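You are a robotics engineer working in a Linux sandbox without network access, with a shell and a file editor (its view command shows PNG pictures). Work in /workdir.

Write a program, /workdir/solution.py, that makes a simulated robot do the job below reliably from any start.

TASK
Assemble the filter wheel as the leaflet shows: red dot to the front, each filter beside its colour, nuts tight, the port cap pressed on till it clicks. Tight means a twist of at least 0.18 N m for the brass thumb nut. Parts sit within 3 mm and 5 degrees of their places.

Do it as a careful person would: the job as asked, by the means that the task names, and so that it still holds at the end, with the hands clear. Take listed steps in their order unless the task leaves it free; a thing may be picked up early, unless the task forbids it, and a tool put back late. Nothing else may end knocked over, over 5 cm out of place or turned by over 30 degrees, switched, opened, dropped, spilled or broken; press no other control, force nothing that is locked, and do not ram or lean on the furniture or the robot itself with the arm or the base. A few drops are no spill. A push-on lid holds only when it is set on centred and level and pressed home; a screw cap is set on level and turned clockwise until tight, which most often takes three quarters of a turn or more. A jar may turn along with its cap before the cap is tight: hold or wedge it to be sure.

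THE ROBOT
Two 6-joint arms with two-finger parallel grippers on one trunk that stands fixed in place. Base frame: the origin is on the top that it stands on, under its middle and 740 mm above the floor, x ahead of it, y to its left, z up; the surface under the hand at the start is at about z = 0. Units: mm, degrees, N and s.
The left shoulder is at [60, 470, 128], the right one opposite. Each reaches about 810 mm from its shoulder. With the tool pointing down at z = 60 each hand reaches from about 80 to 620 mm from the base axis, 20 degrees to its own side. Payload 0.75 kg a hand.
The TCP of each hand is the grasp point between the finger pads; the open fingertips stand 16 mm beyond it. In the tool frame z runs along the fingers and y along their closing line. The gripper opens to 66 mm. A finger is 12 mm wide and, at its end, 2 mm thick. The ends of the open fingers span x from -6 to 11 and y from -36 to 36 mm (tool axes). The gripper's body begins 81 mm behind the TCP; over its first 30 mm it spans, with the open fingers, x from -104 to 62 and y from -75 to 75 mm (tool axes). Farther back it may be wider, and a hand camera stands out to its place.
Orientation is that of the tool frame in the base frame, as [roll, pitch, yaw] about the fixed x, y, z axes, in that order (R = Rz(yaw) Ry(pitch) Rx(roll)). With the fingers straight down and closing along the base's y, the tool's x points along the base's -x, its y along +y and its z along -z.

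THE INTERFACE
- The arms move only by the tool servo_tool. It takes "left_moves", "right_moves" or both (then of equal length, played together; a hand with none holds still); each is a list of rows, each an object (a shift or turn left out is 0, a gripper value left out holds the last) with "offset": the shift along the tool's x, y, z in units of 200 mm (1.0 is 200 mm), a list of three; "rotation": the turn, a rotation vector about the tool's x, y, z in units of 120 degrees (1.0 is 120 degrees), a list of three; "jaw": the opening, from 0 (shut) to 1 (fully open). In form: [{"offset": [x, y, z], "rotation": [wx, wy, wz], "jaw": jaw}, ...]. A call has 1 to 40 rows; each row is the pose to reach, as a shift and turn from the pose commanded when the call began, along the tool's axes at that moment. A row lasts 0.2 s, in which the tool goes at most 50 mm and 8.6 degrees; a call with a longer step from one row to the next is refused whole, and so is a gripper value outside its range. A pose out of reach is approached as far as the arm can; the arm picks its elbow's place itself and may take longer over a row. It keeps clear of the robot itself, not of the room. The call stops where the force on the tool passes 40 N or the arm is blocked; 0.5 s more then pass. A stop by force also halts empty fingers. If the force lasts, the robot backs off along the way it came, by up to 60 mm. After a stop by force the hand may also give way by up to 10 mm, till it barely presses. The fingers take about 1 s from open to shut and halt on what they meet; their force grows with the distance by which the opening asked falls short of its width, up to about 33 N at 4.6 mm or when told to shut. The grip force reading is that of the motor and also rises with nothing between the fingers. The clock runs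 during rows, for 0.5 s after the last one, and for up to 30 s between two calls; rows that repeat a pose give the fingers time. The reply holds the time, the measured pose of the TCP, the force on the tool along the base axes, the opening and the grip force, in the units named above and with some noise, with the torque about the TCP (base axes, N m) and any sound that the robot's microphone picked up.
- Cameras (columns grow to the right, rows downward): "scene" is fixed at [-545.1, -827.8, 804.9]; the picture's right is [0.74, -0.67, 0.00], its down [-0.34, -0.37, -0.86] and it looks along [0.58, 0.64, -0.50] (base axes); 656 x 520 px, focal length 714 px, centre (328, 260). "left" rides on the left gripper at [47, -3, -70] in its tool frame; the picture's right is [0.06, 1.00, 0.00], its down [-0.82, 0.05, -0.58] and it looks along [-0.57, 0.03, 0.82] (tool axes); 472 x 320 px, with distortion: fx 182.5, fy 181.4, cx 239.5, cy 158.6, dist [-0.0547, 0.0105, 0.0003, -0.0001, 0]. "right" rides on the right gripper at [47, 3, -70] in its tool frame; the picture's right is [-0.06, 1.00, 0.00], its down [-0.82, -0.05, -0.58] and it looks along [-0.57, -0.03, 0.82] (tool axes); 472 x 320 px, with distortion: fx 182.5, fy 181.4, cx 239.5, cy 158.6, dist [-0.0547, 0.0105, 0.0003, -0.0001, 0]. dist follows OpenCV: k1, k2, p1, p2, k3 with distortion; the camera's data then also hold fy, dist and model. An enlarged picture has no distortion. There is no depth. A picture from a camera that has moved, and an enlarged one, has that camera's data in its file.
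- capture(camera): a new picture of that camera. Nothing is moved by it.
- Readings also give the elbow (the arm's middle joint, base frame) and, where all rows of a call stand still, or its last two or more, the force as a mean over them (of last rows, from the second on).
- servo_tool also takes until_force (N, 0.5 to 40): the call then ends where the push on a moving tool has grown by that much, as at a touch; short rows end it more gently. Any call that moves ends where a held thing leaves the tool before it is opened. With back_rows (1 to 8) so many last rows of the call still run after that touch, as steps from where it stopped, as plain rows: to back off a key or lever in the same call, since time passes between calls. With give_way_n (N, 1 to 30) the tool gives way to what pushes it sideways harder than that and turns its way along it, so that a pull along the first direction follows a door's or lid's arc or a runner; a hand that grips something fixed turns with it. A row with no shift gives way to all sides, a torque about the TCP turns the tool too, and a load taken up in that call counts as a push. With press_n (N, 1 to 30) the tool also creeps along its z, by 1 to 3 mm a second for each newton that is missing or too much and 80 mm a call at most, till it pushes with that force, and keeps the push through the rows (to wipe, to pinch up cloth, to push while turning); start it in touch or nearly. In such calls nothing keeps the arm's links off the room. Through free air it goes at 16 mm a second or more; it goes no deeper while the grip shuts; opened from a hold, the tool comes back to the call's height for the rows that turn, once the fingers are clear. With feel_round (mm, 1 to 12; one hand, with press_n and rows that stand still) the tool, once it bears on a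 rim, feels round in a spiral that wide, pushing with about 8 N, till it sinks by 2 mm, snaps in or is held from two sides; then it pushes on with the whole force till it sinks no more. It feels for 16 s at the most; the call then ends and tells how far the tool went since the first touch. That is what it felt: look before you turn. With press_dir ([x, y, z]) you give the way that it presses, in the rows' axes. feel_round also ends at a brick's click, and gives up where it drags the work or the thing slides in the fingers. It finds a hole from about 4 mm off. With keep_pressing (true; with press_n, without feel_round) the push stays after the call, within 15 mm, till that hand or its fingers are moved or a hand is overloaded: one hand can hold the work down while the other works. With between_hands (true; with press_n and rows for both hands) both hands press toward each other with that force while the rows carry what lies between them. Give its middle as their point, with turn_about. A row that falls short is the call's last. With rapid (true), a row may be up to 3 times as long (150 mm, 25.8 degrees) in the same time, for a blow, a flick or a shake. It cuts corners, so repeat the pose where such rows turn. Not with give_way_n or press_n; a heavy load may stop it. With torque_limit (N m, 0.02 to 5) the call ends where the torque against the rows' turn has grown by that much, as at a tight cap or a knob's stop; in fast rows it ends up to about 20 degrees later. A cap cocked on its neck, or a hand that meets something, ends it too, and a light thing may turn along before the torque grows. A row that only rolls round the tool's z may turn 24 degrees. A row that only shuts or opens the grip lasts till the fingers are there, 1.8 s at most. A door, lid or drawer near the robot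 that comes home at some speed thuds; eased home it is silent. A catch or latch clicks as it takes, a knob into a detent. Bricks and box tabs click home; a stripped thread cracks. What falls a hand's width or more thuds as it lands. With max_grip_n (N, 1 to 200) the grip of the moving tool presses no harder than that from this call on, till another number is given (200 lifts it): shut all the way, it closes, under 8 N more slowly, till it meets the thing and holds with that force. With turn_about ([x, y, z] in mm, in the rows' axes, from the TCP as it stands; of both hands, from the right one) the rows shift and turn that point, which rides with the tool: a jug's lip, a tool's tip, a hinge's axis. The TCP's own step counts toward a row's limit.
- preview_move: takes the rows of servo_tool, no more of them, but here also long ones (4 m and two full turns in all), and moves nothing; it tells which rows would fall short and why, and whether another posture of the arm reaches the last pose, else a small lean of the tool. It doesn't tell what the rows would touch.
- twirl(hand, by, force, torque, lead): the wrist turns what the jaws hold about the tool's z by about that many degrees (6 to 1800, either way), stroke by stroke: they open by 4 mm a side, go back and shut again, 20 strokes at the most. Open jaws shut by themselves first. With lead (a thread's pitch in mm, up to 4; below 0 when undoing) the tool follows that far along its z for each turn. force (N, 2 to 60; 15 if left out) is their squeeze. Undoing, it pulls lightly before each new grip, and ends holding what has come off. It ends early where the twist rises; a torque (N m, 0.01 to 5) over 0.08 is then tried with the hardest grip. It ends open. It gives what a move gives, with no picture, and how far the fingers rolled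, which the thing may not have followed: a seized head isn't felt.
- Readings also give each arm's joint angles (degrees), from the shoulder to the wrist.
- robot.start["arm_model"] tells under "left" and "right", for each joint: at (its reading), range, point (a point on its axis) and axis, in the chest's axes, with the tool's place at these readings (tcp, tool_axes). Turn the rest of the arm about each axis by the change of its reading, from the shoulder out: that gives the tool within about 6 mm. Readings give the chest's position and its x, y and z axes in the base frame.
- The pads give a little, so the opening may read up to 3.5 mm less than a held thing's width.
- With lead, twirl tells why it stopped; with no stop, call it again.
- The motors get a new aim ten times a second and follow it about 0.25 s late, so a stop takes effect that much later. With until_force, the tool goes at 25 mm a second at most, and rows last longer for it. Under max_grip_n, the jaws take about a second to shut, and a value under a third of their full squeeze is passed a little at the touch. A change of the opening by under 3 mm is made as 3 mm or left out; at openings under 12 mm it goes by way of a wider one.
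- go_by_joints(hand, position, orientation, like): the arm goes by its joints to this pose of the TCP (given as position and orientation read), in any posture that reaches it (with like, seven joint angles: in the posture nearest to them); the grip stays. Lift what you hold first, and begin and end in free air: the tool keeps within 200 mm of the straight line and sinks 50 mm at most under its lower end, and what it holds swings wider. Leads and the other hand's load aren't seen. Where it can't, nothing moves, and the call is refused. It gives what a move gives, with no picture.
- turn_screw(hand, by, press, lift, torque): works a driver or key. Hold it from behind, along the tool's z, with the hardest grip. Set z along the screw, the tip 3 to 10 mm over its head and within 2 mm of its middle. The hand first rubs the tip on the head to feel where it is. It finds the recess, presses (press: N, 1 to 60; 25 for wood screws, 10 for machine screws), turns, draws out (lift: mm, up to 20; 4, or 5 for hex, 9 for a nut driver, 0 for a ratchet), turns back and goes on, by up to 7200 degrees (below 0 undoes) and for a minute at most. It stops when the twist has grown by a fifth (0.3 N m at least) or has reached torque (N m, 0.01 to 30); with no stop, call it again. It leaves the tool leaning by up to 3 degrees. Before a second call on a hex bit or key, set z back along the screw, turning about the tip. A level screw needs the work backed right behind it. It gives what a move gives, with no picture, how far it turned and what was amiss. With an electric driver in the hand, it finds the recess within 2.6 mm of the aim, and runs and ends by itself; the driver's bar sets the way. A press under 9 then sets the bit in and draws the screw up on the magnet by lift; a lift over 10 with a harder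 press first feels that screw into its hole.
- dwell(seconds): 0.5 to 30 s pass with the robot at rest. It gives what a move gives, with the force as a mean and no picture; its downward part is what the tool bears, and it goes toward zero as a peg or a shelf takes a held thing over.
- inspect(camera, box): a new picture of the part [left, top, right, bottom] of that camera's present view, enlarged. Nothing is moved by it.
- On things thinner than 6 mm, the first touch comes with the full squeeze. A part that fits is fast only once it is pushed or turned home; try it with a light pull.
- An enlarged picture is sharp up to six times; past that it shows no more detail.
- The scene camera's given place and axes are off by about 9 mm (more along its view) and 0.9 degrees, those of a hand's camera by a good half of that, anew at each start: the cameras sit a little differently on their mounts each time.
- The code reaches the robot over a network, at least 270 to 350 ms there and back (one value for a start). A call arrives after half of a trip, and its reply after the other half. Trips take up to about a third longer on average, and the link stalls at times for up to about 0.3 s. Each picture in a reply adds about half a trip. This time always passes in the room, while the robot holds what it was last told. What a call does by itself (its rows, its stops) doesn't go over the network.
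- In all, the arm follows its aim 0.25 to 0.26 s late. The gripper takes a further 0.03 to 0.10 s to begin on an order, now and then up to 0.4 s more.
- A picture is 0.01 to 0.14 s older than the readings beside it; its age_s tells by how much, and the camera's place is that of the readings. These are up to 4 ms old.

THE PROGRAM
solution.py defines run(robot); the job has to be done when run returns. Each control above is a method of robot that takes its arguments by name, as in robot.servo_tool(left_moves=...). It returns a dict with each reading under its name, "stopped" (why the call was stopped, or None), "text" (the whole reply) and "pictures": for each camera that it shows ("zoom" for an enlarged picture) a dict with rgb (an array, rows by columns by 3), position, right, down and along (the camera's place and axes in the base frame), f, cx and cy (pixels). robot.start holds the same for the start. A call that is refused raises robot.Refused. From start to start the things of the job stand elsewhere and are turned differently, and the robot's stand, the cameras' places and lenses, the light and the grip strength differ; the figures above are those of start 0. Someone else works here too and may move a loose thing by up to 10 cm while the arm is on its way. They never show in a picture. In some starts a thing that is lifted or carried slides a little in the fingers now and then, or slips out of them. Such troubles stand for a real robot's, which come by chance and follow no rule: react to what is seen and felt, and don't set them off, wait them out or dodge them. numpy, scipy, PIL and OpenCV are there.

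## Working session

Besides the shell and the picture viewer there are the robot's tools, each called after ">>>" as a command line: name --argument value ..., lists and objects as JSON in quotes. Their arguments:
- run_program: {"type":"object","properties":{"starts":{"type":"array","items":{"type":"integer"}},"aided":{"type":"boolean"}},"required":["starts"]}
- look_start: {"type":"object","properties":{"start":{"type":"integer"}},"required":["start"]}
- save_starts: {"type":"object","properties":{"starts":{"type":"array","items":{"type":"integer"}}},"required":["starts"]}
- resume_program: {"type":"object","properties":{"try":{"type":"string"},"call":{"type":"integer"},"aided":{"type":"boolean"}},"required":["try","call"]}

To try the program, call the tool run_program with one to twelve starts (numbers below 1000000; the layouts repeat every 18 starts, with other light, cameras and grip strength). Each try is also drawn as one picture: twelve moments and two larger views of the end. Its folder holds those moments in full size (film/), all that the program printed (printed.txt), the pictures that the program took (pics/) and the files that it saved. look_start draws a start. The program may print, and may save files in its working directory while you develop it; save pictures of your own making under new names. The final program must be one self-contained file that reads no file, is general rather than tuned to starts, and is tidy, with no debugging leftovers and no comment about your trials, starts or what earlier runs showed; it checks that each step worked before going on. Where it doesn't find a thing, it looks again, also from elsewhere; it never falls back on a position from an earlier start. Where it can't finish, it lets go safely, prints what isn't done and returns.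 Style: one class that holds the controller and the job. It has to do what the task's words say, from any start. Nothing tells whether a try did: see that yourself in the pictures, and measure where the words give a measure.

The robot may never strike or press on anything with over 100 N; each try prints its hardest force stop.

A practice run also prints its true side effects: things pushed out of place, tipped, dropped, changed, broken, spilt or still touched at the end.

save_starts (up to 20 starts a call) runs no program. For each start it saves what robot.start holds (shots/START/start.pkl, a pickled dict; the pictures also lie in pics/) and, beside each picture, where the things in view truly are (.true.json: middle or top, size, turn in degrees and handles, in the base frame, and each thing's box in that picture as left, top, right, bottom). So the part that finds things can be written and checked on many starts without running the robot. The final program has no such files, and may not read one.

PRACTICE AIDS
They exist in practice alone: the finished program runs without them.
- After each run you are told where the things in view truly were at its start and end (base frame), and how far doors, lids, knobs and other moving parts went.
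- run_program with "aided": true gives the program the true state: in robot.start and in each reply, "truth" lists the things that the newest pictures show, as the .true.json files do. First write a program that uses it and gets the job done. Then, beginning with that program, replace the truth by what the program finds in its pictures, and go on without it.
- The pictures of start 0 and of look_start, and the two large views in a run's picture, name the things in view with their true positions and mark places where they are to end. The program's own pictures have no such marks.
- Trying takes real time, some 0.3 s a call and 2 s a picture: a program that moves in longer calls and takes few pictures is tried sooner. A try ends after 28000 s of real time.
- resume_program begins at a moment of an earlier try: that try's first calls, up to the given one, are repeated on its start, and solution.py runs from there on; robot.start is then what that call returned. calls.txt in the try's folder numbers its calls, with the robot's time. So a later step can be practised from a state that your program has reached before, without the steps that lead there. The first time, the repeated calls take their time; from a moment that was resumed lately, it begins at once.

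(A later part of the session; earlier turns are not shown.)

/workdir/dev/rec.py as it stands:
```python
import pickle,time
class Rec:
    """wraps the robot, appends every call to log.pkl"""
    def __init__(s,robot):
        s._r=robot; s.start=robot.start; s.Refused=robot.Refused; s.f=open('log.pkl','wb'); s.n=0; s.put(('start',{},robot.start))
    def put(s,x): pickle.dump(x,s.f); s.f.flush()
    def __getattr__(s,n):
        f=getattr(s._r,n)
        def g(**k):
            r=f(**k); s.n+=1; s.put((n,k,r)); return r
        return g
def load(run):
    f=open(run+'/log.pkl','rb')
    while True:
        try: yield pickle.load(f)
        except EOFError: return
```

```bash
cd /workdir && cat src/d_job.py; cat src/z_dev.py
```

```text
    # ------------------------------------------------------------ the table

    def survey(self):
        """Look over the whole table with both hands, each time from other places than before."""
        views = []
        for hand in HANDS:
            for x, y, yaw in SURVEYS[self.surveys % len(SURVEYS)]:
                self.travel(hand, downward((x, SIDE[hand] * y, 220), SIDE[hand] * yaw), gap=FULL_GAP)
                views.append(self.look(hand))
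        self.surveys += 1
        self.park(HANDS[-1])
        return views

    def chart(self, views):
        """Lay the views out on the map, and note where things stand on the table."""
        self.layers = [top_view(dict(view, pose=self.camera_at(view["camera"], view["joints"])))
                       for view in views]
        votes = sum(weight * ((saturation > 0.25) | (abs(bright - 0.92) > 0.32))
                    for _, saturation, bright, weight in self.layers)
        taken = (votes / (sum(layer[3] for layer in self.layers) + 1e-3) > 0.55).astype(np.uint8)
        taken = cv2.morphologyEx(taken, cv2.MORPH_OPEN, np.ones((2, 2)))[::2, ::2] > 0
        self.clutter = MAP[::2, ::2][taken]

    def find_base(self):
        """The rough pose of the base: the square of the table that most looks slate blue."""
        votes = sum(slate(*layer[:3]) * layer[3] for layer in self.layers)
        share = votes / (sum(layer[3] for layer in self.layers) + 0.02) * (MAP[..., 0] < 520)
        spots = peaks(cv2.blur(cv2.blur(share, (75, 75)), (15, 15)), 0.2, 1000)
        return frame((*spots[0], TABLE_TO_BASE)) if spots else None

    def prepare(self):
        """Survey the table, and calibrate both arms against the base."""
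        for hand in HANDS:
            self.park(hand)
            if not any(self.sight_fingers(self.look(hand)) for _ in range(3)):
                raise RuntimeError(f"the {hand} camera does not make out its fingers")
        for _ in SURVEYS:
            views = self.survey()
            self.chart(views)
            self.base = self.find_base()
            if self.base is not None:
                break
        else:
            raise RuntimeError("the base of the filter wheel is not in sight")
        for hand in HANDS:
            self.calibrate(hand)
            self.park(hand)
        self.chart(views)

    def assembly(self):
        """The solids of the base's posts and of the parts that are on it."""
        solids = placed(self.base, [*POST_SOLIDS, SHAFT_SOLID])
        for part in self.fitted:
            own = {WHEEL: WHEEL_SOLIDS, COVER: COVER_SOLIDS}.get(part, [(0, 0, 0, 15, part.extent)])
            solids += placed(self.seat_of(part), own)
        return solids

    def obstacles(self, spot, spared=0.0):
        """The solids near the spot, leaving out loose things within spared mm of it."""
        slab = [(x, y, -TABLE_TO_BASE, 0, 12) for x, y, _ in grid(span(68, 17), span(68, 17), [0])]
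        leaflet = [(210 + 0.73 * z, y, 0, z, 15) for z, y, _ in grid(range(0, 240, 20), span(210, 21), [0])]
        distance = np.linalg.norm(self.clutter - spot[:2], axis=1)
        loose = self.clutter[(distance > spared) & (distance < spared + 90)
                             & (abs(self.clutter - self.base[:2, 3]).max(1) > 95)]
        return np.array([*ROBOT_SOLIDS, *self.assembly(), *placed(self.base, slab),
                         *placed(frame((*self.base[:2, 3], 0)), leaflet),
                         *[(x, y, 0, CLUTTER_HEIGHT, 2) for x, y in loose]])

    def candidates(self, part, layers):
        """Places on the table that look like the part, the likeliest first."""
        scores = likeness(layers, part.colour, part.hole, part.radius)
        offset = abs(MAP - self.base[:2, 3])
        scores[offset.max(-1) < 76 + min(part.extent, 60)] = 0
        scores[(MAP[..., 0] > self.base[0, 3] + 205) & (offset[..., 1] < 200)] = 0
        for x, y, _, _, radius in ROBOT_SOLIDS:
            scores[np.linalg.norm(MAP - (x, y), axis=-1) < radius + min(part.extent, 60)] = 0
        scores[(MAP[..., 0] > self.base[0, 3] + 205) & (MAP[..., 1] > self.base[1, 3] + 370)] = 0
        scores *= 1 - 0.5 * ramp(MAP[..., 1] - self.base[1, 3], 260, 340)
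        return peaks(scores, max(0.1, 0.4 * scores.max()), 1.5 * part.radius)

    def examine(self, hand, part, spot):
        """The pose of the part if it lies at this spot below the hand, else None."""
        wide = top_view(self.look(hand), part.grip[2] - FINGERTIP + 5)
        scores = likeness([wide], part.colour, part.hole, part.radius)
        scores[np.linalg.norm(MAP - spot, axis=-1) > 20] = 0
        spots = peaks(scores, 0.08, 100)
        if not spots:
            dbg("examine", part.name, spot, "no colour")
            return None
        anchor = frame((*spots[0], 0))
        reach = part.extent + 12
        view = self.look(hand, transform(anchor, grid((-reach, reach), (-reach, reach), (0, 15))))
        spread = (3, 3, 1, 0.5, 0.5, 3 if part in KEYED else 0.1)
        fits = []
        for x in (KNOB_X, PORT_X) if part is COVER else (0,):
            pose, match = measure(view, lambda eye: part.edges(eye + (x, 0, 0)) - x * np.eye(6)[0],
                                  anchor, 10, 180 * (part in KEYED), spread)
            fits.append((pose @ frame((-x, 0, 0)), match))
        pose, match = max(fits, key=lambda option: option[1])
        if part is WHEEL:
            pose, match = measure(view, part.edges, self.red_to_front(view, pose), 2, 2, spread)
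        dbg("examine", part.name, spot, scores.max(), match, pose[:3, 3], yaw_of(pose))
        return pose if match > 0.6 else None

    def red_to_front(self, view, wheel):
        """Of the wheel's eight like turns, the one that has its dots where they belong."""
        tones = top_view(view, wheel[2, 3] + WHEEL_TOP)
        dots = transform(wheel, [(*21.46 * way, 0) for way in POCKET_WAYS])
        tones = [at(tone, dots) for tone in tones[:3]]
        likes = np.array([colour(*tones) for colour in list(CELL_COLOURS.values())[:7]])
        turn = np.argmax([np.trace(np.roll(likes, -k, axis=1)) for k in range(8)])
        return wheel @ yawed(45 * turn)

    def find(self, part, hint=None):
        """Find the part on the table and measure it from close by; the hint is tried first."""
        for attempt in range(3):
            if attempt:
                self.chart(self.survey())
            spots = self.candidates(part, self.layers)[:3]
            spots = spots if hint is None or attempt else [hint, *spots]
            widened = False
            while spots:
                spot = spots.pop(0)
                choice = self.choose_grip(part, frame((spot[0] - part.grip[0], spot[1], 0)))
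                if choice is None:
                    continue
                hand, grip = choice
                self.travel(hand, raised(grip, 85 - grip[2, 3]), gap=FULL_GAP)
                pose = self.examine(hand, part, spot)
                if pose is not None:
                    return pose
                if not widened:
                    spots, widened = self.look_round(hand, part, spot) + spots, True
        raise RuntimeError(f"the {part.name} is not to be found")

    def look_round(self, hand, part, spot):
        """Places near the spot that look like the part, seen afresh from higher up."""
        layers = []
        yaw = yaw_toward(spot - self.shoulder[hand][:2])
        for back in (110, 30):
            over = transform(yawed(yaw, (*spot, 220)), (-back, 0, 0))
            over[0] = max(over[0], 170)
            self.travel(hand, downward(over, yaw))
            layers.append(top_view(self.look(hand)))
        near = [other for other in self.candidates(part, layers) if np.linalg.norm(other - spot) < 160]
        dbg("round", spot, near)
        return near[:2]

    # ------------------------------------------------------------ choosing

    def seat_of(self, part):
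        return getattr(self, part.carrier) @ frame(part.seat)

    def strain(self, hand, pose):
        """A small cost for a wrist that is rolled far round."""
        return (self.rough_posture(hand, pose)[5] / ROLL_LIMIT) ** 4

    def choose_seating(self, hand, part, held):
        """The cost and the pose of the tool that best sets the held part on its seat."""
        solids, points = np.array(self.assembly()), hand_points(part.width + 2 * RELEASE)
        best = np.inf, None
        for turn in [0] if part in KEYED else range(0, 360, 10):
            pose = self.seat_of(part) @ yawed(turn) @ invert(held)
            if self.can_reach(hand, raised(pose, part.entry + HOVER)):
                cost = self.strain(hand, pose) + 5 * crowding(transform(pose, points), solids, 4)
                if part is COVER:
                    cost += 3 * (1 - held[0, 0] * -1)
                best = min(best, (cost, pose), key=lambda option: option[0])
        return best

    def choose_grip(self, part, lying):
        """The hand and the pose that best take the part, if it can be, straight to its seat."""
        spot = transform(lying, part.grip)
        solids = self.obstacles(spot, part.extent + 10)
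        points = hand_points(part.width + 2 * OPENING)
        shift = frame((0 if part in NUTS else -PAD_MIDDLE, 0, 0))
        best = np.inf, None
        for hand in HANDS:
            onward = None
            for lean in (0, 7, 14):
                for yaw in range(0, 360, 15):
                    grip = downward(spot, yaw, lean) @ shift
                    if not self.can_reach(hand, raised(grip, 12)):
                        continue
                    if part in KEYED or onward is None:
                        onward = self.choose_seating(hand, part, invert(grip) @ lying)[0]
                    cost = (self.strain(hand, grip) + crowding(transform(grip, points), solids, 10)
                            + (FERRY_COST + lean if lean else min(onward, FERRY_COST))
                            + np.linalg.norm(self.wrist_offset(hand, grip)) / 300)
                    best = min(best, (cost, (hand, grip)), key=lambda option: option[0])
        return best[1]

    # ------------------------------------------------------------ handling

    def holds(self, hand, part):
        return -4.5 < self.gap(hand) - part.width < 1.5

    def sight_held(self, hand, part, held):
        """Where the part is in the hand, when it was last at held."""
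        reach = part.extent + 5
        box = grid((-reach, reach), (-reach, reach), (0, 18))
        view = self.look(hand, transform(self.tool(hand) @ held, box))
        view["pose"] = self.true_mount(hand)
        turn = 3 if part in KEYED else 0.1
        pose = sweep(view, part.edges, held, grid(span(4, 0.7), span(4, 0.7), span(3, 1)), blur=2.5)
        pose, match, _ = fit(view, part.edges, pose, (2, 2, 2, 3, 3, turn), (8, 5, 3, 2.5))
        dbg("held", match, difference(held, pose), pose[:3, 3])
        return pose if match > 0.5 else held

    def pick(self, hand, part, lying, grip):
        """Take the part up. Gives its pose in the hand."""
        here = self.tool(hand)
        if np.linalg.norm(difference(here, grip)[[0, 1, 5]]) > 40:
            self.travel(hand, raised(grip, 85 - grip[2, 3]))
        self.move(hand, self.within_reach(hand, raised(grip, 45)), gap=part.width + 2 * OPENING)
        self.arrive(hand, grip)
        self.set_gap(hand, 0)
        dbg("gripped", self.gap(hand))
        if not self.holds(hand, part):
            raise RuntimeError(f"the fingers have not got the {part.name}")
        held = invert(self.tool(hand)) @ lying
        held[1, 3] -= transform(held, part.grip)[1]
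        self.clutter = self.clutter[np.linalg.norm(self.clutter - lying[:2, 3], axis=1) > part.extent + 10]
        self.rise(hand)
        return held

    def let_go(self, hand, part):
        """Take the load off the arm, open the fingers a little and go up."""
        self.relax(hand)
        self.set_gap(hand, part.width + 2 * RELEASE)
        pose = self.tool(hand)
        self.move(hand, self.within_reach(hand, raised(pose, 22)), 6)

    def free_spot(self, hand, part, held):
        """The pose at which the hand can set the part down within reach of a hand that fits it."""
        upright = invert(downward(part.grip, 0))
        fitters = [other for other in HANDS if part in KEYED and self.can_reach_seat(other, part)
                   or self.choose_seating(other, part, upright)[1] is not None]
        rim = np.vstack([ring(0, 0, 0, share * (part.extent + 10))[:, :3] for share in (0.3, 0.65, 1)])
        now = self.tool(hand) @ held
        best = np.inf, None
        for spot in grid(range(100, 460, 12), span(300, 12), [0]):
            if not any(np.linalg.norm(spot[:2] - self.shoulder[other][:2]) < 560 for other in fitters):
                continue
            way = yaw_toward(spot[:2] - self.shoulder[hand][:2]) - yaw_of(self.tool(hand))
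            lying = yawed(yaw_of(now) + way, spot)
            pose = lying @ invert(held)
            if not self.can_reach(hand, raised(pose, 25)):
                continue
            cost = np.linalg.norm(spot - now[:3, 3]) / 300
            if cost > best[0]:
                continue
            points = np.vstack([rim + spot, transform(pose, hand_points(part.width + 2 * OPENING))])
            cost += crowding(points, self.obstacles(spot), 20)
            best = min(best, (cost, pose), key=lambda option: option[0])
        dbg("free", best[0], best[1][:3, 3])
        return best[1]

    def can_reach_seat(self, hand, part):
        spot = transform(self.seat_of(part), part.grip) + (0, 0, part.entry + HOVER)
        return self.can_reach(hand, downward(spot, yaw_toward(spot - self.shoulder[hand])))

    def ferry(self, hand, part, held):
        """Set the part down where it can be taken better. Gives the place."""
        pose = self.free_spot(hand, part, held)
        self.travel(hand, raised(pose, 45))
        held, lying = self.sight_held(hand, part, held), pose @ held
        pose = lying @ invert(held)
        self.move(hand, self.within_reach(hand, raised(pose, 12)), 15)
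        self.move(hand, raised(pose, -3), 4, free=False)
        self.let_go(hand, part)
        return transform(lying, part.grip)[:2]

    def sight_carrier(self, hand, part, held):
        """Measure from here the thing that the part goes on."""
        pose = getattr(self, part.carrier)
        view = self.look(hand, transform(pose, grid((-70, 70), (-70, 70), (0, 30))))
        if held is not None and part is not COVER:
            body = np.vstack([ring(0, 0, z, part.extent + 1)[:, :3] for z in (-1, 16)])
            mask = paint(view, view["blind"].astype(np.uint8),
                         transform(invert(self.true_mount(hand)) @ held, body))
            view["blind"] = mask > 0
        others = placed(invert(pose), self.assembly())
        if part.carrier == "wheel":
            cells = [(*cell.seat[:2], WHEEL_TOP, POCKET_FLOOR + 15, 12.7) for cell in self.fitted if cell in CELLS]
            shape = lambda eye: wheel_edges(eye, cells + others[:6])
            pose = sweep(view, shape, pose, np.zeros((1, 3)), grid([0], [0], span(15, 1)))
        elif part.carrier == "cover":
            shape = lambda eye: cover_edges(eye, [(x, y, EYELET_TOP, 18, 13.5) for x, y in POSTS])
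        else:
            shape = lambda eye: base_edges(eye, others[7:])
        found, match, _ = fit(view, shape, pose, (1, 1, 1, 0.3, 0.3, 1))
        dbg("carrier", part.carrier, match, difference(getattr(self, part.carrier) @ frame(part.seat), found @ frame(part.seat)))
        return found if match > 0.55 else None

    def insert(self, hand, part, held):
        """Set the held part on its seat."""
        goal = self.choose_seating(hand, part, held)[1]
        turn = yaw_of(goal @ held) - yaw_of(self.seat_of(part))
        self.travel(hand, raised(goal, part.entry + 35))
        held = self.sight_held(hand, part, held)
        carrier = self.sight_carrier(hand, part, held)
        if carrier is None:
            carrier = getattr(self, part.carrier)
        if part.carrier == "wheel":
            self.wheel = carrier
        seat = yawed(yaw_of(carrier) + turn, transform(carrier, part.seat))
        goal = seat @ invert(held)
        entry = raised(goal, part.entry)
        self.move(hand, self.within_reach(hand, raised(entry, 2 * HOVER)), 10)
        self.line_up(hand, entry, turn_slack=0.25 if part is COVER else 1.0)
        joints = self.joints(hand)
        drop = self.tool(hand)[2, 3] - entry[2, 3] + 3
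        down = self.dip(hand, joints)
        self.follow(hand, [joints + down * depth for depth in np.linspace(0, drop, 5)[1:]], free=False)
        dbg("entered", difference(entry, self.tool(hand)), self.reading[hand + "_ft_force"])
        shift = self.joints(hand) - self.posture(hand, raised(entry, self.tool(hand)[2, 3] - entry[2, 3]))
        depths = np.linspace(self.tool(hand)[2, 3] - goal[2, 3], part.rest - 3, int(part.entry / 4) + 3)[1:]
        self.follow(hand, [self.posture(hand, raised(goal, depth)) + shift for depth in depths], free=False)
        dbg("seated", difference(goal, self.tool(hand)), self.reading[hand + "_ft_force"], news(self.reading))
        return seat, goal

    def sight_seated(self, hand, part, seat):
        """How far the part is from its seat."""
        self.move(hand, self.within_reach(hand, raised(self.tool(hand), 25)), gap=FULL_GAP)
        reach = part.extent + 8
        view = self.look(hand, transform(seat, grid((-reach, reach), (-reach, reach), (0, 18))))
        pose, match, _ = fit(view, part.edges, seat, (2, 2, 3, 4, 4, 3 if part in KEYED else 0.1), (8, 5, 3, 2.5))
        dbg("check", match, difference(seat, pose))
        return pose

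    def install(self, part):
        hint = None
        for attempt in range(6):
            lying = self.find(part, hint)
            hand, grip = self.choose_grip(part, lying)
            try:
                held = self.pick(hand, part, lying, grip)
                if tilt_of(grip) > 1 or self.choose_seating(hand, part, held)[1] is None:
                    hint = self.ferry(hand, part, held)
                    continue
                seat, goal = self.insert(hand, part, held)
                break
            except RuntimeError as trouble:
                dbg("TROUBLE", trouble, self.tool(hand)[:3, 3], self.gap(hand))
                hint = self.tool(hand)[:2, 3]
        else:
            raise RuntimeError("tries")
        if part in NUTS:
            self.screw(hand, part, seat)
        elif part is CAP:
            self.press(hand, part, seat)
        self.let_go(hand, part)
        pose = self.sight_seated(hand, part, seat)
        if part is WHEEL:
            self.wheel = pose
        if part is COVER:
            self.cover = pose
        self.fitted.append(part)

    def screw(self, hand, part, seat):
        """Turn the nut down stroke by stroke, till it takes the twist."""
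        spot = transform(seat, (0, 0, NUT_GRIP))
        waist = self.rough_posture(hand, downward(spot, 0))[0]
        start = downward(spot, STROKE / 2 - SIDE[hand] * waist) @ frame((-0.7, 0, 0))
        turned = 0
        self.relax(hand)
        for _ in range(14):
            self.set_gap(hand, part.width + 10)
            self.roll(hand, SIDE[hand] * (self.joints(hand)[5] - self.posture(hand, start)[5]), 22)
            if (abs(difference(start, self.tool(hand))[:3]) > 1.4).any():
                self.arrive(hand, start, (1.2, 1.2, 1.2))
                self.relax(hand)
            self.set_gap(hand, 0)
            before = self.joints(hand)[5]; miss = difference(start, self.tool(hand))[:3]
            twist = self.roll(hand, 10, 3)
            if twist < 0.15:
                twist = self.roll(hand, STROKE - 10, 10, torque_limit=0.12)
            else:
                twists = [twist] + [self.roll(hand, 1.5, 3) for _ in range(4)]
                dbg("tight", round(turned), twists, self.gap(hand), difference(start, self.tool(hand))[:3], news(self.reading))
                break
            turned += abs(self.joints(hand)[5] - before)
            dbg("stroke", round(turned), miss, twist, self.gap(hand), difference(start, self.tool(hand))[:3], (self.reading["stopped"] or "")[:60])
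        self.set_gap(hand, part.width + 10)

    def press(self, hand, part, seat):
        """Press the cap home with the fingertips."""
        self.let_go(hand, part)
        top = downward(transform(seat, (0, 0, 12 + part.rest + FINGERTIP)), yaw_of(self.tool(hand))) @ frame((-3.4, 0, 0))
        self.move(hand, self.within_reach(hand, raised(top, 14)), gap=14)
        self.arrive(hand, raised(top, 3), (1.5, 1.5, 3))
        for force in (8, 14, 20, 25, 30):
            self.servo(hand, [self.aim[hand]] * 8, press_n=force)
            self.learn_aim(hand)
            dbg("press", force, difference(top, self.tool(hand)), self.reading[hand + "_ft_force"], news(self.reading))
            if "click" in self.reading["text"]:
                break


import os, sys, pickle, time, traceback; sys.path.insert(0, '/workdir/dev')
from rec import Rec, load
LOG = open('dbg.txt', 'w'); J = None; RESUME = None
def dbg(*a):
    np.set_printoptions(precision=2, suppress=True, linewidth=200)
    print(f"[{J.robot.n} t{J.reading['clock']:.0f}]", *[f"{x:.2f}" if isinstance(x, (float, np.floating)) else x for x in a], file=LOG, flush=True)
def news(r): return ' | '.join(l for l in r['text'].split('\n') if not l.startswith(('left', 'right', 'clock', 'chest')))
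_fit = fit; FITS = open('fits.pkl', 'wb')
def fit(view, shape, pose, spread, *a, **k):
    out = _fit(view, shape, pose, spread, *a, **k)
    fr = sys._getframe(1); fr = fr.f_back if fr.f_code.co_name == 'measure' else fr; who = fr.f_code.co_name
    if who not in ('sight_base', 'sight_fingers'):
        seen = invert(view['pose']) @ out[0]; im = view['rgb'][..., ::-1].copy(); px = project(view, transform(seen, shape(invert(seen)[:3, 3])[:, :3]))
        for p, c in zip(px, lookup(view, view['blind'], px)[1]):
            if c: cv2.circle(im, tuple(int(v) for v in p.round()), 1, (0, 255, 0), -1)
        cv2.imwrite(f'fit_{J.robot.n}_{who}.png', im)
        loc = fr.f_locals
        pickle.dump((J.robot.n, who, getattr(loc.get('part'), 'name', None), {k: v for k, v in view.items() if k != 'pixels'}, pose, out[:2], {k: v for k, v in loc.items() if isinstance(v, np.ndarray) and v.shape == (4, 4)}), FITS); FITS.flush()
    return out
def snap(name):
    d = {k: v for k, v in J.__dict__.items() if k not in ('robot', 'reading', 'fitted')}
    d['fitted'] = [p.name for p in J.fitted]; d['layers'] = [[np.float16(x) for x in l] for l in d['layers']] if not J.fitted else None
    pickle.dump(d, open(f'state_{J.robot.n}.pkl', 'wb')); dbg('==== ' + name)
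_install = FilterWheelJob.install
def install(self, part, *a, **k):
    snap(part.name); return _install(self, part, *a, **k)
FilterWheelJob.install = install
def run(robot):
    global J
    try:
        if RESUME:
            import glob
            folder, call = RESUME; J = FilterWheelJob.__new__(FilterWheelJob); J.__dict__.update(pickle.load(open(f'{folder}/state_{call}.pkl', 'rb')))
            root = [f for f in sorted(glob.glob('/workdir/runs/*_' + folder.split('_')[-1])) if f <= folder and 'bush' in open(f + '/dbg.txt').readline()][-1]
            first = min(glob.glob(root + '/state_*.pkl'), key=lambda f: int(f.split('_')[-1][:-4]))
            J.layers = [[np.float32(x) for x in l] for l in pickle.load(open(first, 'rb'))['layers']]
            J.fitted = [p for p in STEPS if p.name in J.fitted]; J.robot = Rec(robot); J.robot.n = call
            J.robot.start = next(load(root))[2]
            for n, (_, _, r) in enumerate(load(folder), 0 if folder == root else int(open(folder + '/dbg.txt').readline()[1:].split()[0])):
                if 'left_position' in r: J.reading = r
                if n == call: break
        else:
            J = FilterWheelJob(Rec(robot)); J.prepare()
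        EXPERIMENT(J)
    except Exception:
        dbg(traceback.format_exc()); print(traceback.format_exc()[-200:])
    print(len(J.fitted), 'cpu', round(time.process_time()))
def EXPERIMENT(J):
    for part in STEPS[len(J.fitted):]: J.install(part)
    for h in HANDS: J.park(h)
```

View /workdir/start0/pics/000_scene.png

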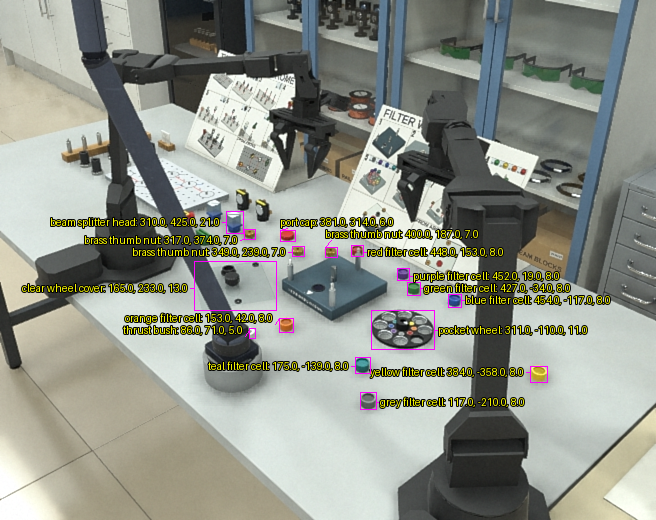

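```bash
cd /workdir && ls runs | tail -30; cat dev/rec.py dev/ed.py dev/show.py dev/truth.py dev/fits.py dev/lib.py; cat /tmp/t1.py; ls runs/$(ls runs | tail -1) | head -30
```

```text
011_start100
011_start101
012_start102
012_start103
012_start104
012_start106
012_start90
012_start92
012_start93
012_start96
012_start97
012_start99
013_start106
013_start92
014_start112
014_start114
015_start114
016_start114
017_start106
017_start112
018_start108
018_start109
018_start111
018_start115
018_start117
018_start120
019_start130
019_start135
020_start132
020_start148
import pickle,time
class Rec:
    """wraps the robot, appends every call to log.pkl"""
    def __init__(s,robot):
        s._r=robot; s.start=robot.start; s.Refused=robot.Refused; s.f=open('log.pkl','wb'); s.n=0; s.put(('start',{},robot.start))
    def put(s,x): pickle.dump(x,s.f); s.f.flush()
    def __getattr__(s,n):
        f=getattr(s._r,n)
        def g(**k):
            r=f(**k); s.n+=1; s.put((n,k,r)); return r
        return g
def load(run):
    f=open(run+'/log.pkl','rb')
    while True:
        try: yield pickle.load(f)
        except EOFError: return
import re
def sub(p,a,b,n=1):
    p='/workdir/src/'+p+'.py'; s=open(p).read(); assert s.count(a)>=1,(p,a); assert n!=1 or s.count(a)==1,(p,a,s.count(a)); open(p,'w').write(s.replace(a,b))
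def method(p,name,new):
    """replace a method or function (up to the next def / section mark at its level)"""
    p='/workdir/src/'+p+'.py'; s=open(p).read()
    m=re.search(r'^( *)def '+name+r'\(',s,re.M); ind=m.group(1)
    e=re.search(r'^ {0,%d}[^ \n]'%len(ind),s[s.index('\n',m.end()):],re.M)
    end=len(s) if e is None else s.index('\n',m.end())+e.start()
    tail=s[end:]; gap='' if not tail else '\n' if ind else '\n\n'
    open(p,'w').write(s[:m.start()]+(new.strip('\n')+'\n'+gap if new.strip() else '')+tail)
"""show.py cols scale run:call,call ..."""
import sys,glob,cv2,os,numpy as np; sys.path[:0]=['/workdir/dev','/workdir']
from rec import load; from mont import mont
ims=[]
if os.path.exists('/tmp/m.png'): os.remove('/tmp/m.png')
for a in sys.argv[3:]:
    run,cs=a.split(':'); run=glob.glob(f'/workdir/runs/{run}*')[0] if '_' not in run else glob.glob('/workdir/runs/'+run.replace('_','_start'))[0]; cs=[int(c) for c in cs.split(',')]; got={}
    for c in cs:
        f=sorted(glob.glob(f'{run}/fit_{c}_*.png'))
        if f: got[c]=cv2.imread(f[-1])
    if len(got)<len(cs):
      for n,(name,k,r) in enumerate(load(run)):
        if n in cs and n not in got and r.get('pictures'): got[n]=next(iter(r['pictures'].values()))['rgb'][...,::-1].copy()
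        if n>=max(cs): break
    for c in cs:
        if c in got: cv2.putText(got[c],f'{run[-3:]}:{c}',(3,14),0,.5,(0,0,255),1); ims.append(got[c])
mont(ims,'/tmp/m.png',int(sys.argv[1]),float(sys.argv[2]))
import json,glob,numpy as np
def truth(s):
    o=[]
    for k in (s%18,s%18+18,s%18+36):
        for f in glob.glob(f'/workdir/shots/{k}/pics/*.true.json'):
            for t in json.load(open(f))['things']:
                if 'centre' in t and not any(t['name']==u['name'] and np.linalg.norm(np.subtract(t['centre'],u['centre']))<8 for u in o): o.append(t)
    return o
JOB=('filter cell','thumb nut','port cap','thrust bush','pocket wheel','wheel cover')
def job(s): return [t for t in truth(s) if any(k in t['name'] for k in JOB)]
import pickle,glob,numpy as np
def fits(pattern='018_*',who=None,part=None):
    for run in sorted(glob.glob('/workdir/runs/'+pattern)):
        try: f=open(run+'/fits.pkl','rb')
        except FileNotFoundError: continue
        while True:
            try: x=pickle.load(f)
            except Exception: break
            if (who is None or x[1]==who) and (part is None or part in (x[2] or '')):
                x[3]['pixels']=x[3]['rgb'].astype(np.float32)
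                yield (run.split('start')[-1],)+x
"""the sources without the dev footer"""
import numpy as np
np.set_printoptions(precision=2,suppress=True,linewidth=200)
exec(''.join(open(f'/workdir/src/{n}.py').read() for n in ('a_geo','b_parts','c_ctl','d_job')))
def dbg(*a): pass
PARTS={p.name:p for p in STEPS}
def overlay(view,shape,pose,label='',colour=(0,255,0),im=None):
    seen=invert(view['pose'])@pose; im=view['rgb'][...,::-1].copy() if im is None else im
    px=project(view,transform(seen,shape(invert(seen)[:3,3])[:,:3]))
    for p,c in zip(px,lookup(view,view['blind'],px)[1]):
        if c: cv2.circle(im,tuple(int(v) for v in p.round()),1,colour,-1)
    cv2.putText(im,label,(3,14),0,.5,(0,0,255),1); return im
import sys,time; sys.path[:0]=['/workdir/dev','/workdir']
import numpy as np
np.set_printoptions(precision=2,suppress=True,linewidth=200)
exec(''.join(open(f'/workdir/src/{n}.py').read() for n in ('a_geo','b_parts')))
from fits import fits
P={p.name:p for p in STEPS}
_m=measure; LOGM=[]
def measure(*a):
    o=_m(*a); LOGM.append(round(float(o[1]),2)); return o
seen=set()
for run,n,w,name,view,guess,out,loc in fits('0[12][890]_*','examine'):
    if (run,n) in seen or run=='120': continue
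    seen.add((run,n)); part=P[name]
    if part in CELLS and out[1]>0.9: continue
    LOGM.clear(); t=time.time(); p=recognise(view,part,loc['anchor'],[])
    if p is None or tilt_of(p)>3 or LOGM[0]<0.8 or part in NUTS or part is CAP: print(run,n,name,round(out[1],2),LOGM,None if p is None else (p[:3,3].round(1),round(tilt_of(p))),round(time.time()-t,1))
for run,n,w,name,view,guess,out,loc in list(fits('019*','tip'))+list(fits('020*','tip')):
    part={'gre':CELLS[3],'nut':NUTS[0],'cap':CAP,'bus':BUSH}[name[:3]]
    sc=likeness([top_view(view,part.grip[2]+1)],part.colour,part.hole,part.radius); sp=peaks(sc*(distances(guess[:3,3])<30),0.05,100)
    if not sp: print(run,name,'nocolour'); continue
    LOGM.clear(); p=recognise(view,part,frame((*sp[0],0)),[])
    print(run,name,round(sc.max(),2),LOGM,None if p is None else (p[:3,3].round(1),round(tilt_of(p))))
calls.txt
dbg.txt
film
film.png
fit_144_examine.png
fit_154_examine.png
fit_161_examine.png
fit_219_examine.png
fit_231_sight_held.png
fit_232_sight_carrier.png
fit_241_sight_seated.png
fit_245_examine.png
fit_264_sight_held.png
fit_265_sight_carrier.png
fit_414_sight_seated.png
fit_86_examine.png
fits.pkl
log.pkl
pics
printed.txt
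solution.py
state_213.pkl
state_241.pkl
tip_cap0_0.png
tip_cap0_70.png
tip_cap1_0.png
tip_cap1_70.png
tip_green0_0.png
tip_green0_70.png
tip_green1_0.png
```

```bash
cd /workdir && cut -c1-170 runs/018_start108/dbg.txt | awk 'NR<=70 || (NR>=165)' | head -230
```

```text
[82 t155] ==== bush
[86 t162] examine bush [84. 68.] 0.94 0.94 [87.08 68.09 -1.32] 0.00
[89 t168] arrive [-0.16 -0.49  1.54 -0.15 -0.01  0.06]
[90 t169] gripped 20.70
[95 t177] held 0.98 [ 0.71  0.52  0.13  0.13 -0.08  0.  ] [ 2.13  0.48 16.76]
[96 t177] carrier base 0.92 [ 0.93  0.22 -0.26 -0.06 -0.11  0.07]
[98 t182] line [-1.82  0.29  0.   -0.23  0.03  0.23] 9.50
[99 t185] line [-0.25  0.33  0.    0.37 -0.21  0.13] 6.84
[100 t187] entered [-0.43  0.22  1.38  0.39 -0.18  0.1 ] [-2.1, 3.7, 4.0]
[101 t190] seated [ 0.02  0.44 -0.56  0.53 -0.2   0.2 ] [-0.3, 0.4, 11.3] 
[106 t196] check 0.81 [-0.41 -0.09 -0.13  0.22  0.02 -0.  ]
[106 t196] ==== wheel
[113 t209] examine wheel [ 308. -112.] 0.45 0.98 [ 310.11 -110.73    0.07] 81.66
[116 t215] arrive [ 0.14  0.41  0.3  -0.04 -0.24  0.01]
[117 t217] gripped 24.90
[119 t220] free 1.12 [124.34 -57.81  26.51]
[122 t226] held 0.93 [-0.11 -0.42 -0.4   0.05 -0.32  0.11] [ 2.41 -0.48 26.89]
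[134 t249] examine wheel [124. -60.] 0.52 0.98 [128.23 -63.85  -1.88] 88.11
[137 t256] arrive [ 0.34 -0.76 -0.2  -0.04  0.04 -0.2 ]
[138 t258] gripped 25.20
[143 t266] held 0.97 [ 0.3  -0.42 -0.06 -0.02  0.15  0.23] [ 1.68  0.49 26.01]
[144 t266] carrier base 0.81 [ 0.27 -0.24 -0.35 -0.03  0.   -0.02]
[146 t271] line [ 0.21 -0.79  0.   -0.13 -0.15  0.02] 10.43
[147 t275] line [ 0.19  0.95  0.    0.42 -0.08  0.13] 9.98
[148 t278] line [ 0.55 -0.59  0.    0.11 -0.12  0.22] 8.95
[149 t281] line [ 1.4  -0.79  0.    0.28 -0.18  0.21] 7.69
[150 t285] line [ 1.82 -1.55  0.   -0.18 -0.45  0.48] 8.41
[151 t288] line [ 0.12 -0.53  0.    0.25  0.01  0.22] 8.14
[152 t290] entered [-0.04  0.51  0.2  -0.46 -0.38  0.21] [-1.3, 2.0, -0.3]
[153 t293] seated [ 0.31  0.2  -0.21 -0.7  -0.27 -0.1 ] [0.2, 0.4, 6.1] 
[158 t298] check 0.92 [ 0.39  0.35  0.13  0.05 -0.21  0.81]
[158 t298] ==== red cell
[164 t306] examine red cell [448. 152.] 0.98 0.98 [449.31 153.85   0.63] 0.00
[167 t312] arrive [ 0.68 -0.41 -0.04  0.05  0.05  0.02]
[168 t313] gripped 23.80
[173 t321] held 0.96 [ 0.31  0.64  0.75 -0.06  0.04 -0.  ] [ 1.79  0.51 21.87]
[174 t321] carrier wheel 0.91 [ 0.07  0.19 -0.45  0.03  0.06 -0.05]
[176 t325] line [ 0.99 -1.37  0.   -0.07 -0.05 -0.07] 10.68
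[177 t328] line [ 0.08 -0.37  0.    0.05  0.38 -0.06] 10.58
[178 t330] entered [-0.61  0.56 -0.19 -0.39 -0.44 -0.12] [0.1, 0.2, 2.2]
[179 t332] seated [-1.47  0.11  0.08 -0.42 -0.83 -0.23] [0.6, -0.9, 5.8] 
[184 t338] check 0.59 [ 0.38 -1.18  2.37 -8.23 -2.63  0.  ]
[184 t338] ==== orange cell
[190 t345] examine orange cell [152.  40.] 0.98 1.00 [154.75  40.31  -1.32] 0.00
[193 t351] arrive [-0.06 -0.04 -1.24 -0.04 -0.1  -0.1 ]
[194 t352] gripped 23.80
[199 t360] held 0.74 [ 0.49 -0.18 -0.72  0.48  1.75 -0.  ] [ 1.92  0.4  25.7 ]
[200 t360] carrier wheel 0.88 [ 1.53 -1.66  0.19  0.03  0.14  1.89]
[202 t364] line [ 0.11  0.22  0.    0.06 -0.2   0.04] 9.78
[203 t366] entered [-0.75  0.21  2.61  0.29 -0.13  0.01] [1.1, -0.3, 2.2]
[204 t368] seated [-1.03  0.8   1.37 -0.03 -0.32 -0.07] [1.0, -1.8, 6.5] 
[209 t373] check 0.96 [ 0.85  0.33  0.    1.08  0.01 -0.  ]
[209 t373] ==== yellow cell
[216 t385] examine yellow cell [ 382. -360.] 0.98 0.99 [ 380.36 -360.45   -0.17] 0.00
[219 t391] arrive [-0.8   0.04 -0.54 -0.07  0.15 -0.02]
[220 t393] gripped 23.80
[225 t402] held 0.89 [-0.19 -0.37  0.02  0.1   0.16 -0.  ] [ 2.9  -0.52 23.97]
[226 t402] carrier wheel 0.85 [ 0.08  0.02  0.36 -0.11 -0.    1.75]
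[228 t406] line [-0.37 -0.1   0.    0.01 -0.02 -0.03] 6.78
[229 t408] entered [-0.66 -0.02 -1.03 -0.1  -0.03 -0.11] [-4.7, -10.2, -1.0]
[230 t409] seated [-0.5   0.17 -0.02 -0.29 -0.14 -0.05] [2.3, 2.9, 1.3] 
[235 t415] check 0.94 [ 0.07  0.21  0.01 -0.22  0.8   0.  ]
[235 t415] ==== green cell
[241 t422] examine green cell [426. -36.] 0.96 0.93 [427.01 -36.25  -0.66] 0.00
[244 t428] arrive [ 0.49  0.4  -0.26  0.02  0.12 -0.07]
[245 t429] gripped 23.80
[247 t433] free 0.70 [268.83 -46.33  23.32]
[250 t438] held 0.88 [ 0.48 -0.32 -0.3  -0.23  0.11  0.  ] [ 1.66 -0.48 23.62]
[262 t461] examine green cell [268. -48.] 0.97 0.95 [273.33 -47.86  -1.41] 0.00
[265 t466] arrive [-0.57 -0.18  0.04  0.02 -0.21  0.18]
[530 t915] line [-0.84  1.24  0.    0.29  0.44 -0.16] 8.23
[531 t918] line [-0.14 -0.15  0.   -0.08  0.31 -0.26] 8.13
[532 t920] entered [ 0.03  0.45  2.02 -0.23  0.26 -0.26] [-0.8, 2.4, 0.3]
[533 t922] seated [-0.    0.25 -6.06 -0.15  0.07 -0.33] [-0.9, -1.2, 6.8] 
[538 t929] arrive [-0.1  -0.42 -0.79  0.22  0.18 -0.15]
[542 t940] stroke 299 [ 0.25  0.45 -0.42] 0.00 24.40 [0.32 0.55 0.1 ] 
[547 t955] stroke 599 [-0.65  0.34 -0.2 ] 0.00 24.90 [-0.21  1.41  0.37] 
[552 t972] stroke 899 [-1.18  0.17  0.43] -0.02 24.40 [-0.27  1.62  0.94] 
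[556 t980] arrive [ 1.16 -0.45 -0.56 -0.07 -0.    0.17]
[560 t990] stroke 1198 [ 0.9   0.47 -0.27] 0.01 24.40 [ 0.82 -0.14  0.38] 
[565 t1005] stroke 1497 [0.52 0.18 0.4 ] 0.04 24.90 [0.42 0.37 1.  ] 
[570 t1020] stroke 1797 [0.38 0.39 0.84] 0.00 24.40 [0.46 0.17 1.64] 
[574 t1028] arrive [-0.09 -0.47 -0.69  0.11 -0.15 -0.42]
[578 t1039] stroke 2096 [ 0.23  0.72 -0.69] 0.00 24.60 [0.45 0.48 0.18] 
[583 t1049] stroke 2166 [-0.6   0.37  0.16] -0.21 24.40 [-0.36 -1.7   0.33] stopped in row 8 (left hand): the torque grew by the amount 
[591 t1059] tight 2166 [0.36, 0.43, 0.37, 0.39, 0.3] 24.90 [0.87 0.42 0.15] 
[597 t1066] check 0.85 [-0.73  0.29  0.13  0.02 -0.81  0.  ]
[597 t1066] ==== right nut
[603 t1078] examine right nut [400. 186.] no colour
[609 t1086] round [400. 186.] [array([348., 236.])]
[613 t1091] examine right nut [348. 236.] 0.98 0.90 [347.99 238.93   0.64] -0.00
[616 t1096] arrive [-0.52 -0.47 -0.55  0.07  0.13 -0.08]
[617 t1097] gripped 24.40
[622 t1105] held 0.84 [ 0.46  0.22 -0.26  0.28 -0.   -0.  ] [-0.    0.53 20.31]
[623 t1105] carrier base 0.78 [ 1.44 -0.64 -0.75  0.08 -0.11 -0.04]
[625 t1109] line [-1.51 -0.34  0.   -0.22 -0.03 -0.1 ] 8.90
[626 t1113] line [-1.11 -0.14  0.   -0.14 -0.21 -0.1 ] 8.97
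[627 t1116] line [ 0.44 -1.29  0.   -0.24 -0.15  0.1 ] 6.05
[628 t1120] line [ 0.43  1.05  0.    0.55 -0.06  0.11] 5.48
[629 t1123] line [ 0.59  0.53  0.    0.61 -0.04  0.21] 4.08
[630 t1127] line [ 0.23 -1.47  0.   -0.14 -0.01  0.2 ] 5.61
[631 t1130] line [ 0.34 -1.8   0.   -0.38 -0.1   0.2 ] 6.12
[632 t1133] line [-0.44  0.85  0.    0.17  0.11  0.3 ] 7.10
[634 t1139] entered [ 0.04  0.44 -0.47 -0.02 -0.04  0.2 ] [-0.2, -0.4, 2.2]
[635 t1141] seated [-0.26  0.36 -6.22 -0.04 -0.14  0.22] [-0.3, -1.1, 7.6] 
[640 t1148] arrive [-0.03 -0.21 -2.37  0.01  0.12 -0.1 ]
[642 t1151] arrive [ 0.33 -0.41 -0.66  0.11  0.22 -0.13]
[646 t1162] stroke 300 [ 0.24  0.23 -0.48] 0.06 24.60 [0.32 0.61 0.08] 
[651 t1176] stroke 599 [ 0.46  0.39 -0.08] 0.03 24.40 [0.43 0.68 0.58] 
[656 t1192] stroke 899 [0.05 0.34 0.63] 0.00 24.90 [0.23 0.71 1.09] 
[661 t1206] stroke 1198 [-0.52  0.36  0.99] 0.03 24.40 [0.09 1.26 1.52] 
[666 t1221] stroke 1497 [0.36 0.29 0.59] 0.05 24.40 [0.48 0.47 1.11] 
[671 t1236] stroke 1796 [0.27 0.31 1.09] 0.01 24.90 [0.54 0.86 1.71] 
[675 t1244] arrive [-0.25  0.43 -2.65  0.11  0.23  0.08]
[677 t1247] arrive [-0.71  0.12 -2.74  0.1   0.11 -0.21]
[679 t1249] arrive [-0.91 -0.28 -1.38  0.32  0.14  0.16]
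[681 t1252] arrive [-0.22 -0.6  -1.83  0.2   0.21 -0.23]
[683 t1255] arrive [ 0.93 -1.5  -2.7   0.3   0.13 -0.09]
[687 t1266] stroke 2096 [ 1.63  0.43 -2.82] 0.07 24.40 [ 1.3  -0.44 -1.92] 
[691 t1274] arrive [-0.29 -0.57 -1.76  0.01  0.03 -0.1 ]
[693 t1277] arrive [ 0.33 -0.39 -2.16  0.1   0.21 -0.21]
[695 t1279] arrive [ 0.66 -0.34 -1.68  0.01  0.14  0.1 ]
[697 t1282] arrive [ 0.03  0.25 -1.26  0.12  0.33  0.05]
[699 t1285] arrive [ 0.6  -0.62 -2.65  0.11  0.13  0.01]
[703 t1292] stroke 2177 [ 0.79  0.57 -2.68] -0.21 24.60 [ 0.76  0.37 -2.57] stopped in row 9 (left hand): the torque grew by the amount 
[707 t1297] arrive [ 0.36 -1.33 -0.41  0.29  0.17 -0.73]
[709 t1300] arrive [-0.67 -0.23  1.58  0.11 -0.1  -0.24]
[711 t1303] arrive [-0.46 -0.12 -3.31  0.19  0.1  -0.4 ]
[713 t1306] arrive [ 0.46 -0.2  -2.46  0.1   0.21 -0.21]
[715 t1309] arrive [0.11 0.74 0.12 0.02 0.23 0.15]
[722 t1317] tight 2177 [0.21, 0.18, 0.18, 0.17, 0.26] 24.60 [0.37 0.37 0.19] 
[728 t1324] check 0.77 [-0.47 -0.3  -0.18 -2.02 -1.13 -0.  ]
[728 t1324] ==== back nut
[734 t1336] examine back nut [400. 186.] no colour
[740 t1344] round [400. 186.] []
[744 t1349] examine back nut [316. 374.] 0.98 0.88 [315.08 373.49   1.02] 0.00
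[747 t1355] arrive [-0.52 -0.36 -0.46 -0.06 -0.13 -0.07]
[748 t1356] gripped 24.60
[753 t1365] held 0.81 [ 0.49 -0.01 -0.69 -0.22 -0.13  0.  ] [-0.25  0.41 19.67]
[754 t1365] carrier base 0.76 [ 0.6   0.73  0.44 -0.07 -0.07 -0.03]
[756 t1369] line [-0.52 -0.78  0.   -0.24 -0.01 -0.22] 4.87
[757 t1372] line [ 0.12  0.    0.    0.1  -0.   -0.22] 3.33
[758 t1374] entered [-0.05 -0.02 -1.73  0.07 -0.44 -0.26] [0.8, -1.3, 3.2]
[759 t1376] seated [-0.06  0.19 -6.21  0.15 -0.55 -0.26] [0.9, -1.1, 3.1] 
[764 t1384] arrive [ 0.12 -0.51 -1.12  0.28  0.23 -0.07]
[768 t1394] stroke 299 [ 1.18  0.51 -1.04] 0.00 24.40 [ 0.82 -0.04 -0.5 ] 
[773 t1409] stroke 599 [-0.97  0.18 -0.51] 0.02 24.90 [-0.06  1.7  -0.06] 
[778 t1424] stroke 898 [-0.96  0.26 -0.15] 0.00 24.40 [-0.13  1.57  0.22] 
[783 t1439] stroke 1197 [-0.28  0.34  0.16] 0.00 24.40 [0.02 1.17 0.71] 
[788 t1453] stroke 1497 [0.21 0.39 0.45] 0.03 24.90 [0.56 0.83 0.63] 
[793 t1468] stroke 1796 [-0.17  0.36 -0.16] 0.02 24.40 [0.04 1.09 0.22] 
[798 t1483] stroke 2096 [-0.54  0.31 -0.09] 0.01 24.40 [0.15 0.99 0.61] 
[803 t1493] stroke 2178 [-0.29  0.45  0.25] -0.19 24.40 [ 0.43 -1.12  0.12] stopped in row 9 (left hand): the torque grew by the amount 
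[811 t1504] tight 2178 [0.24, 0.17, 0.13, 0.21, 0.25] 24.40 [ 0.85  0.35 -0.22] 
[817 t1510] check 0.82 [-0.77  0.39 -0.72 -0.39  0.55 -0.  ]
[817 t1510] ==== port cap
[823 t1521] examine port cap [380. 312.] 0.98 0.96 [379.34 314.19   0.42] -0.00
[826 t1527] arrive [-1.29  0.6  -0.69  0.18  0.03  0.17]
[827 t1528] gripped 32.50
[832 t1536] held 0.96 [0.31 0.3  0.66 0.1  0.11 0.  ] [ 3.89  0.49 19.23]
[833 t1536] carrier cover 0.79 [ 0.69 -0.48 -0.29  0.01 -0.02  0.02]
[835 t1541] line [-0.17 -0.42  0.   -0.19 -0.06  0.03] 8.05
[836 t1543] entered [ 0.15  0.34  2.35 -0.05  0.37  0.03] [0.0, 1.0, 0.9]
[837 t1544] seated [-0.42  0.28 -5.06  0.04  0.08 -0.13] [0.2, -1.6, 3.0] 
[843 t1553] arrive [ 0.27  0.48 -1.96  0.05 -0.3  -0.18]
[844 t1555] press 8 [-0.45  0.23  4.54  0.01 -0.6  -0.24] [-2.7, 2.9, 10.1] heard: snap
[845 t1558] press 14 [-0.46  0.23  4.42  0.11 -0.69 -0.35] [-0.9, 1.8, 16.7] 
[846 t1560] press 20 [-0.37  0.35  4.47  0.1  -1.09 -0.4 ] [-2.5, 4.2, 21.8] 
[847 t1563] press 25 [-0.51  0.41  4.38  0.1  -1.29 -0.42] [-4.3, 5.6, 27.7] 
[848 t1565] press 30 [-0.56  0.5   4.39  0.1  -1.39 -0.43] [-5.1, 8.0, 31.3] 
[853 t1571] check 0.97 [-0.08 -0.11  0.87 -0.   -0.07  0.  ]
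```

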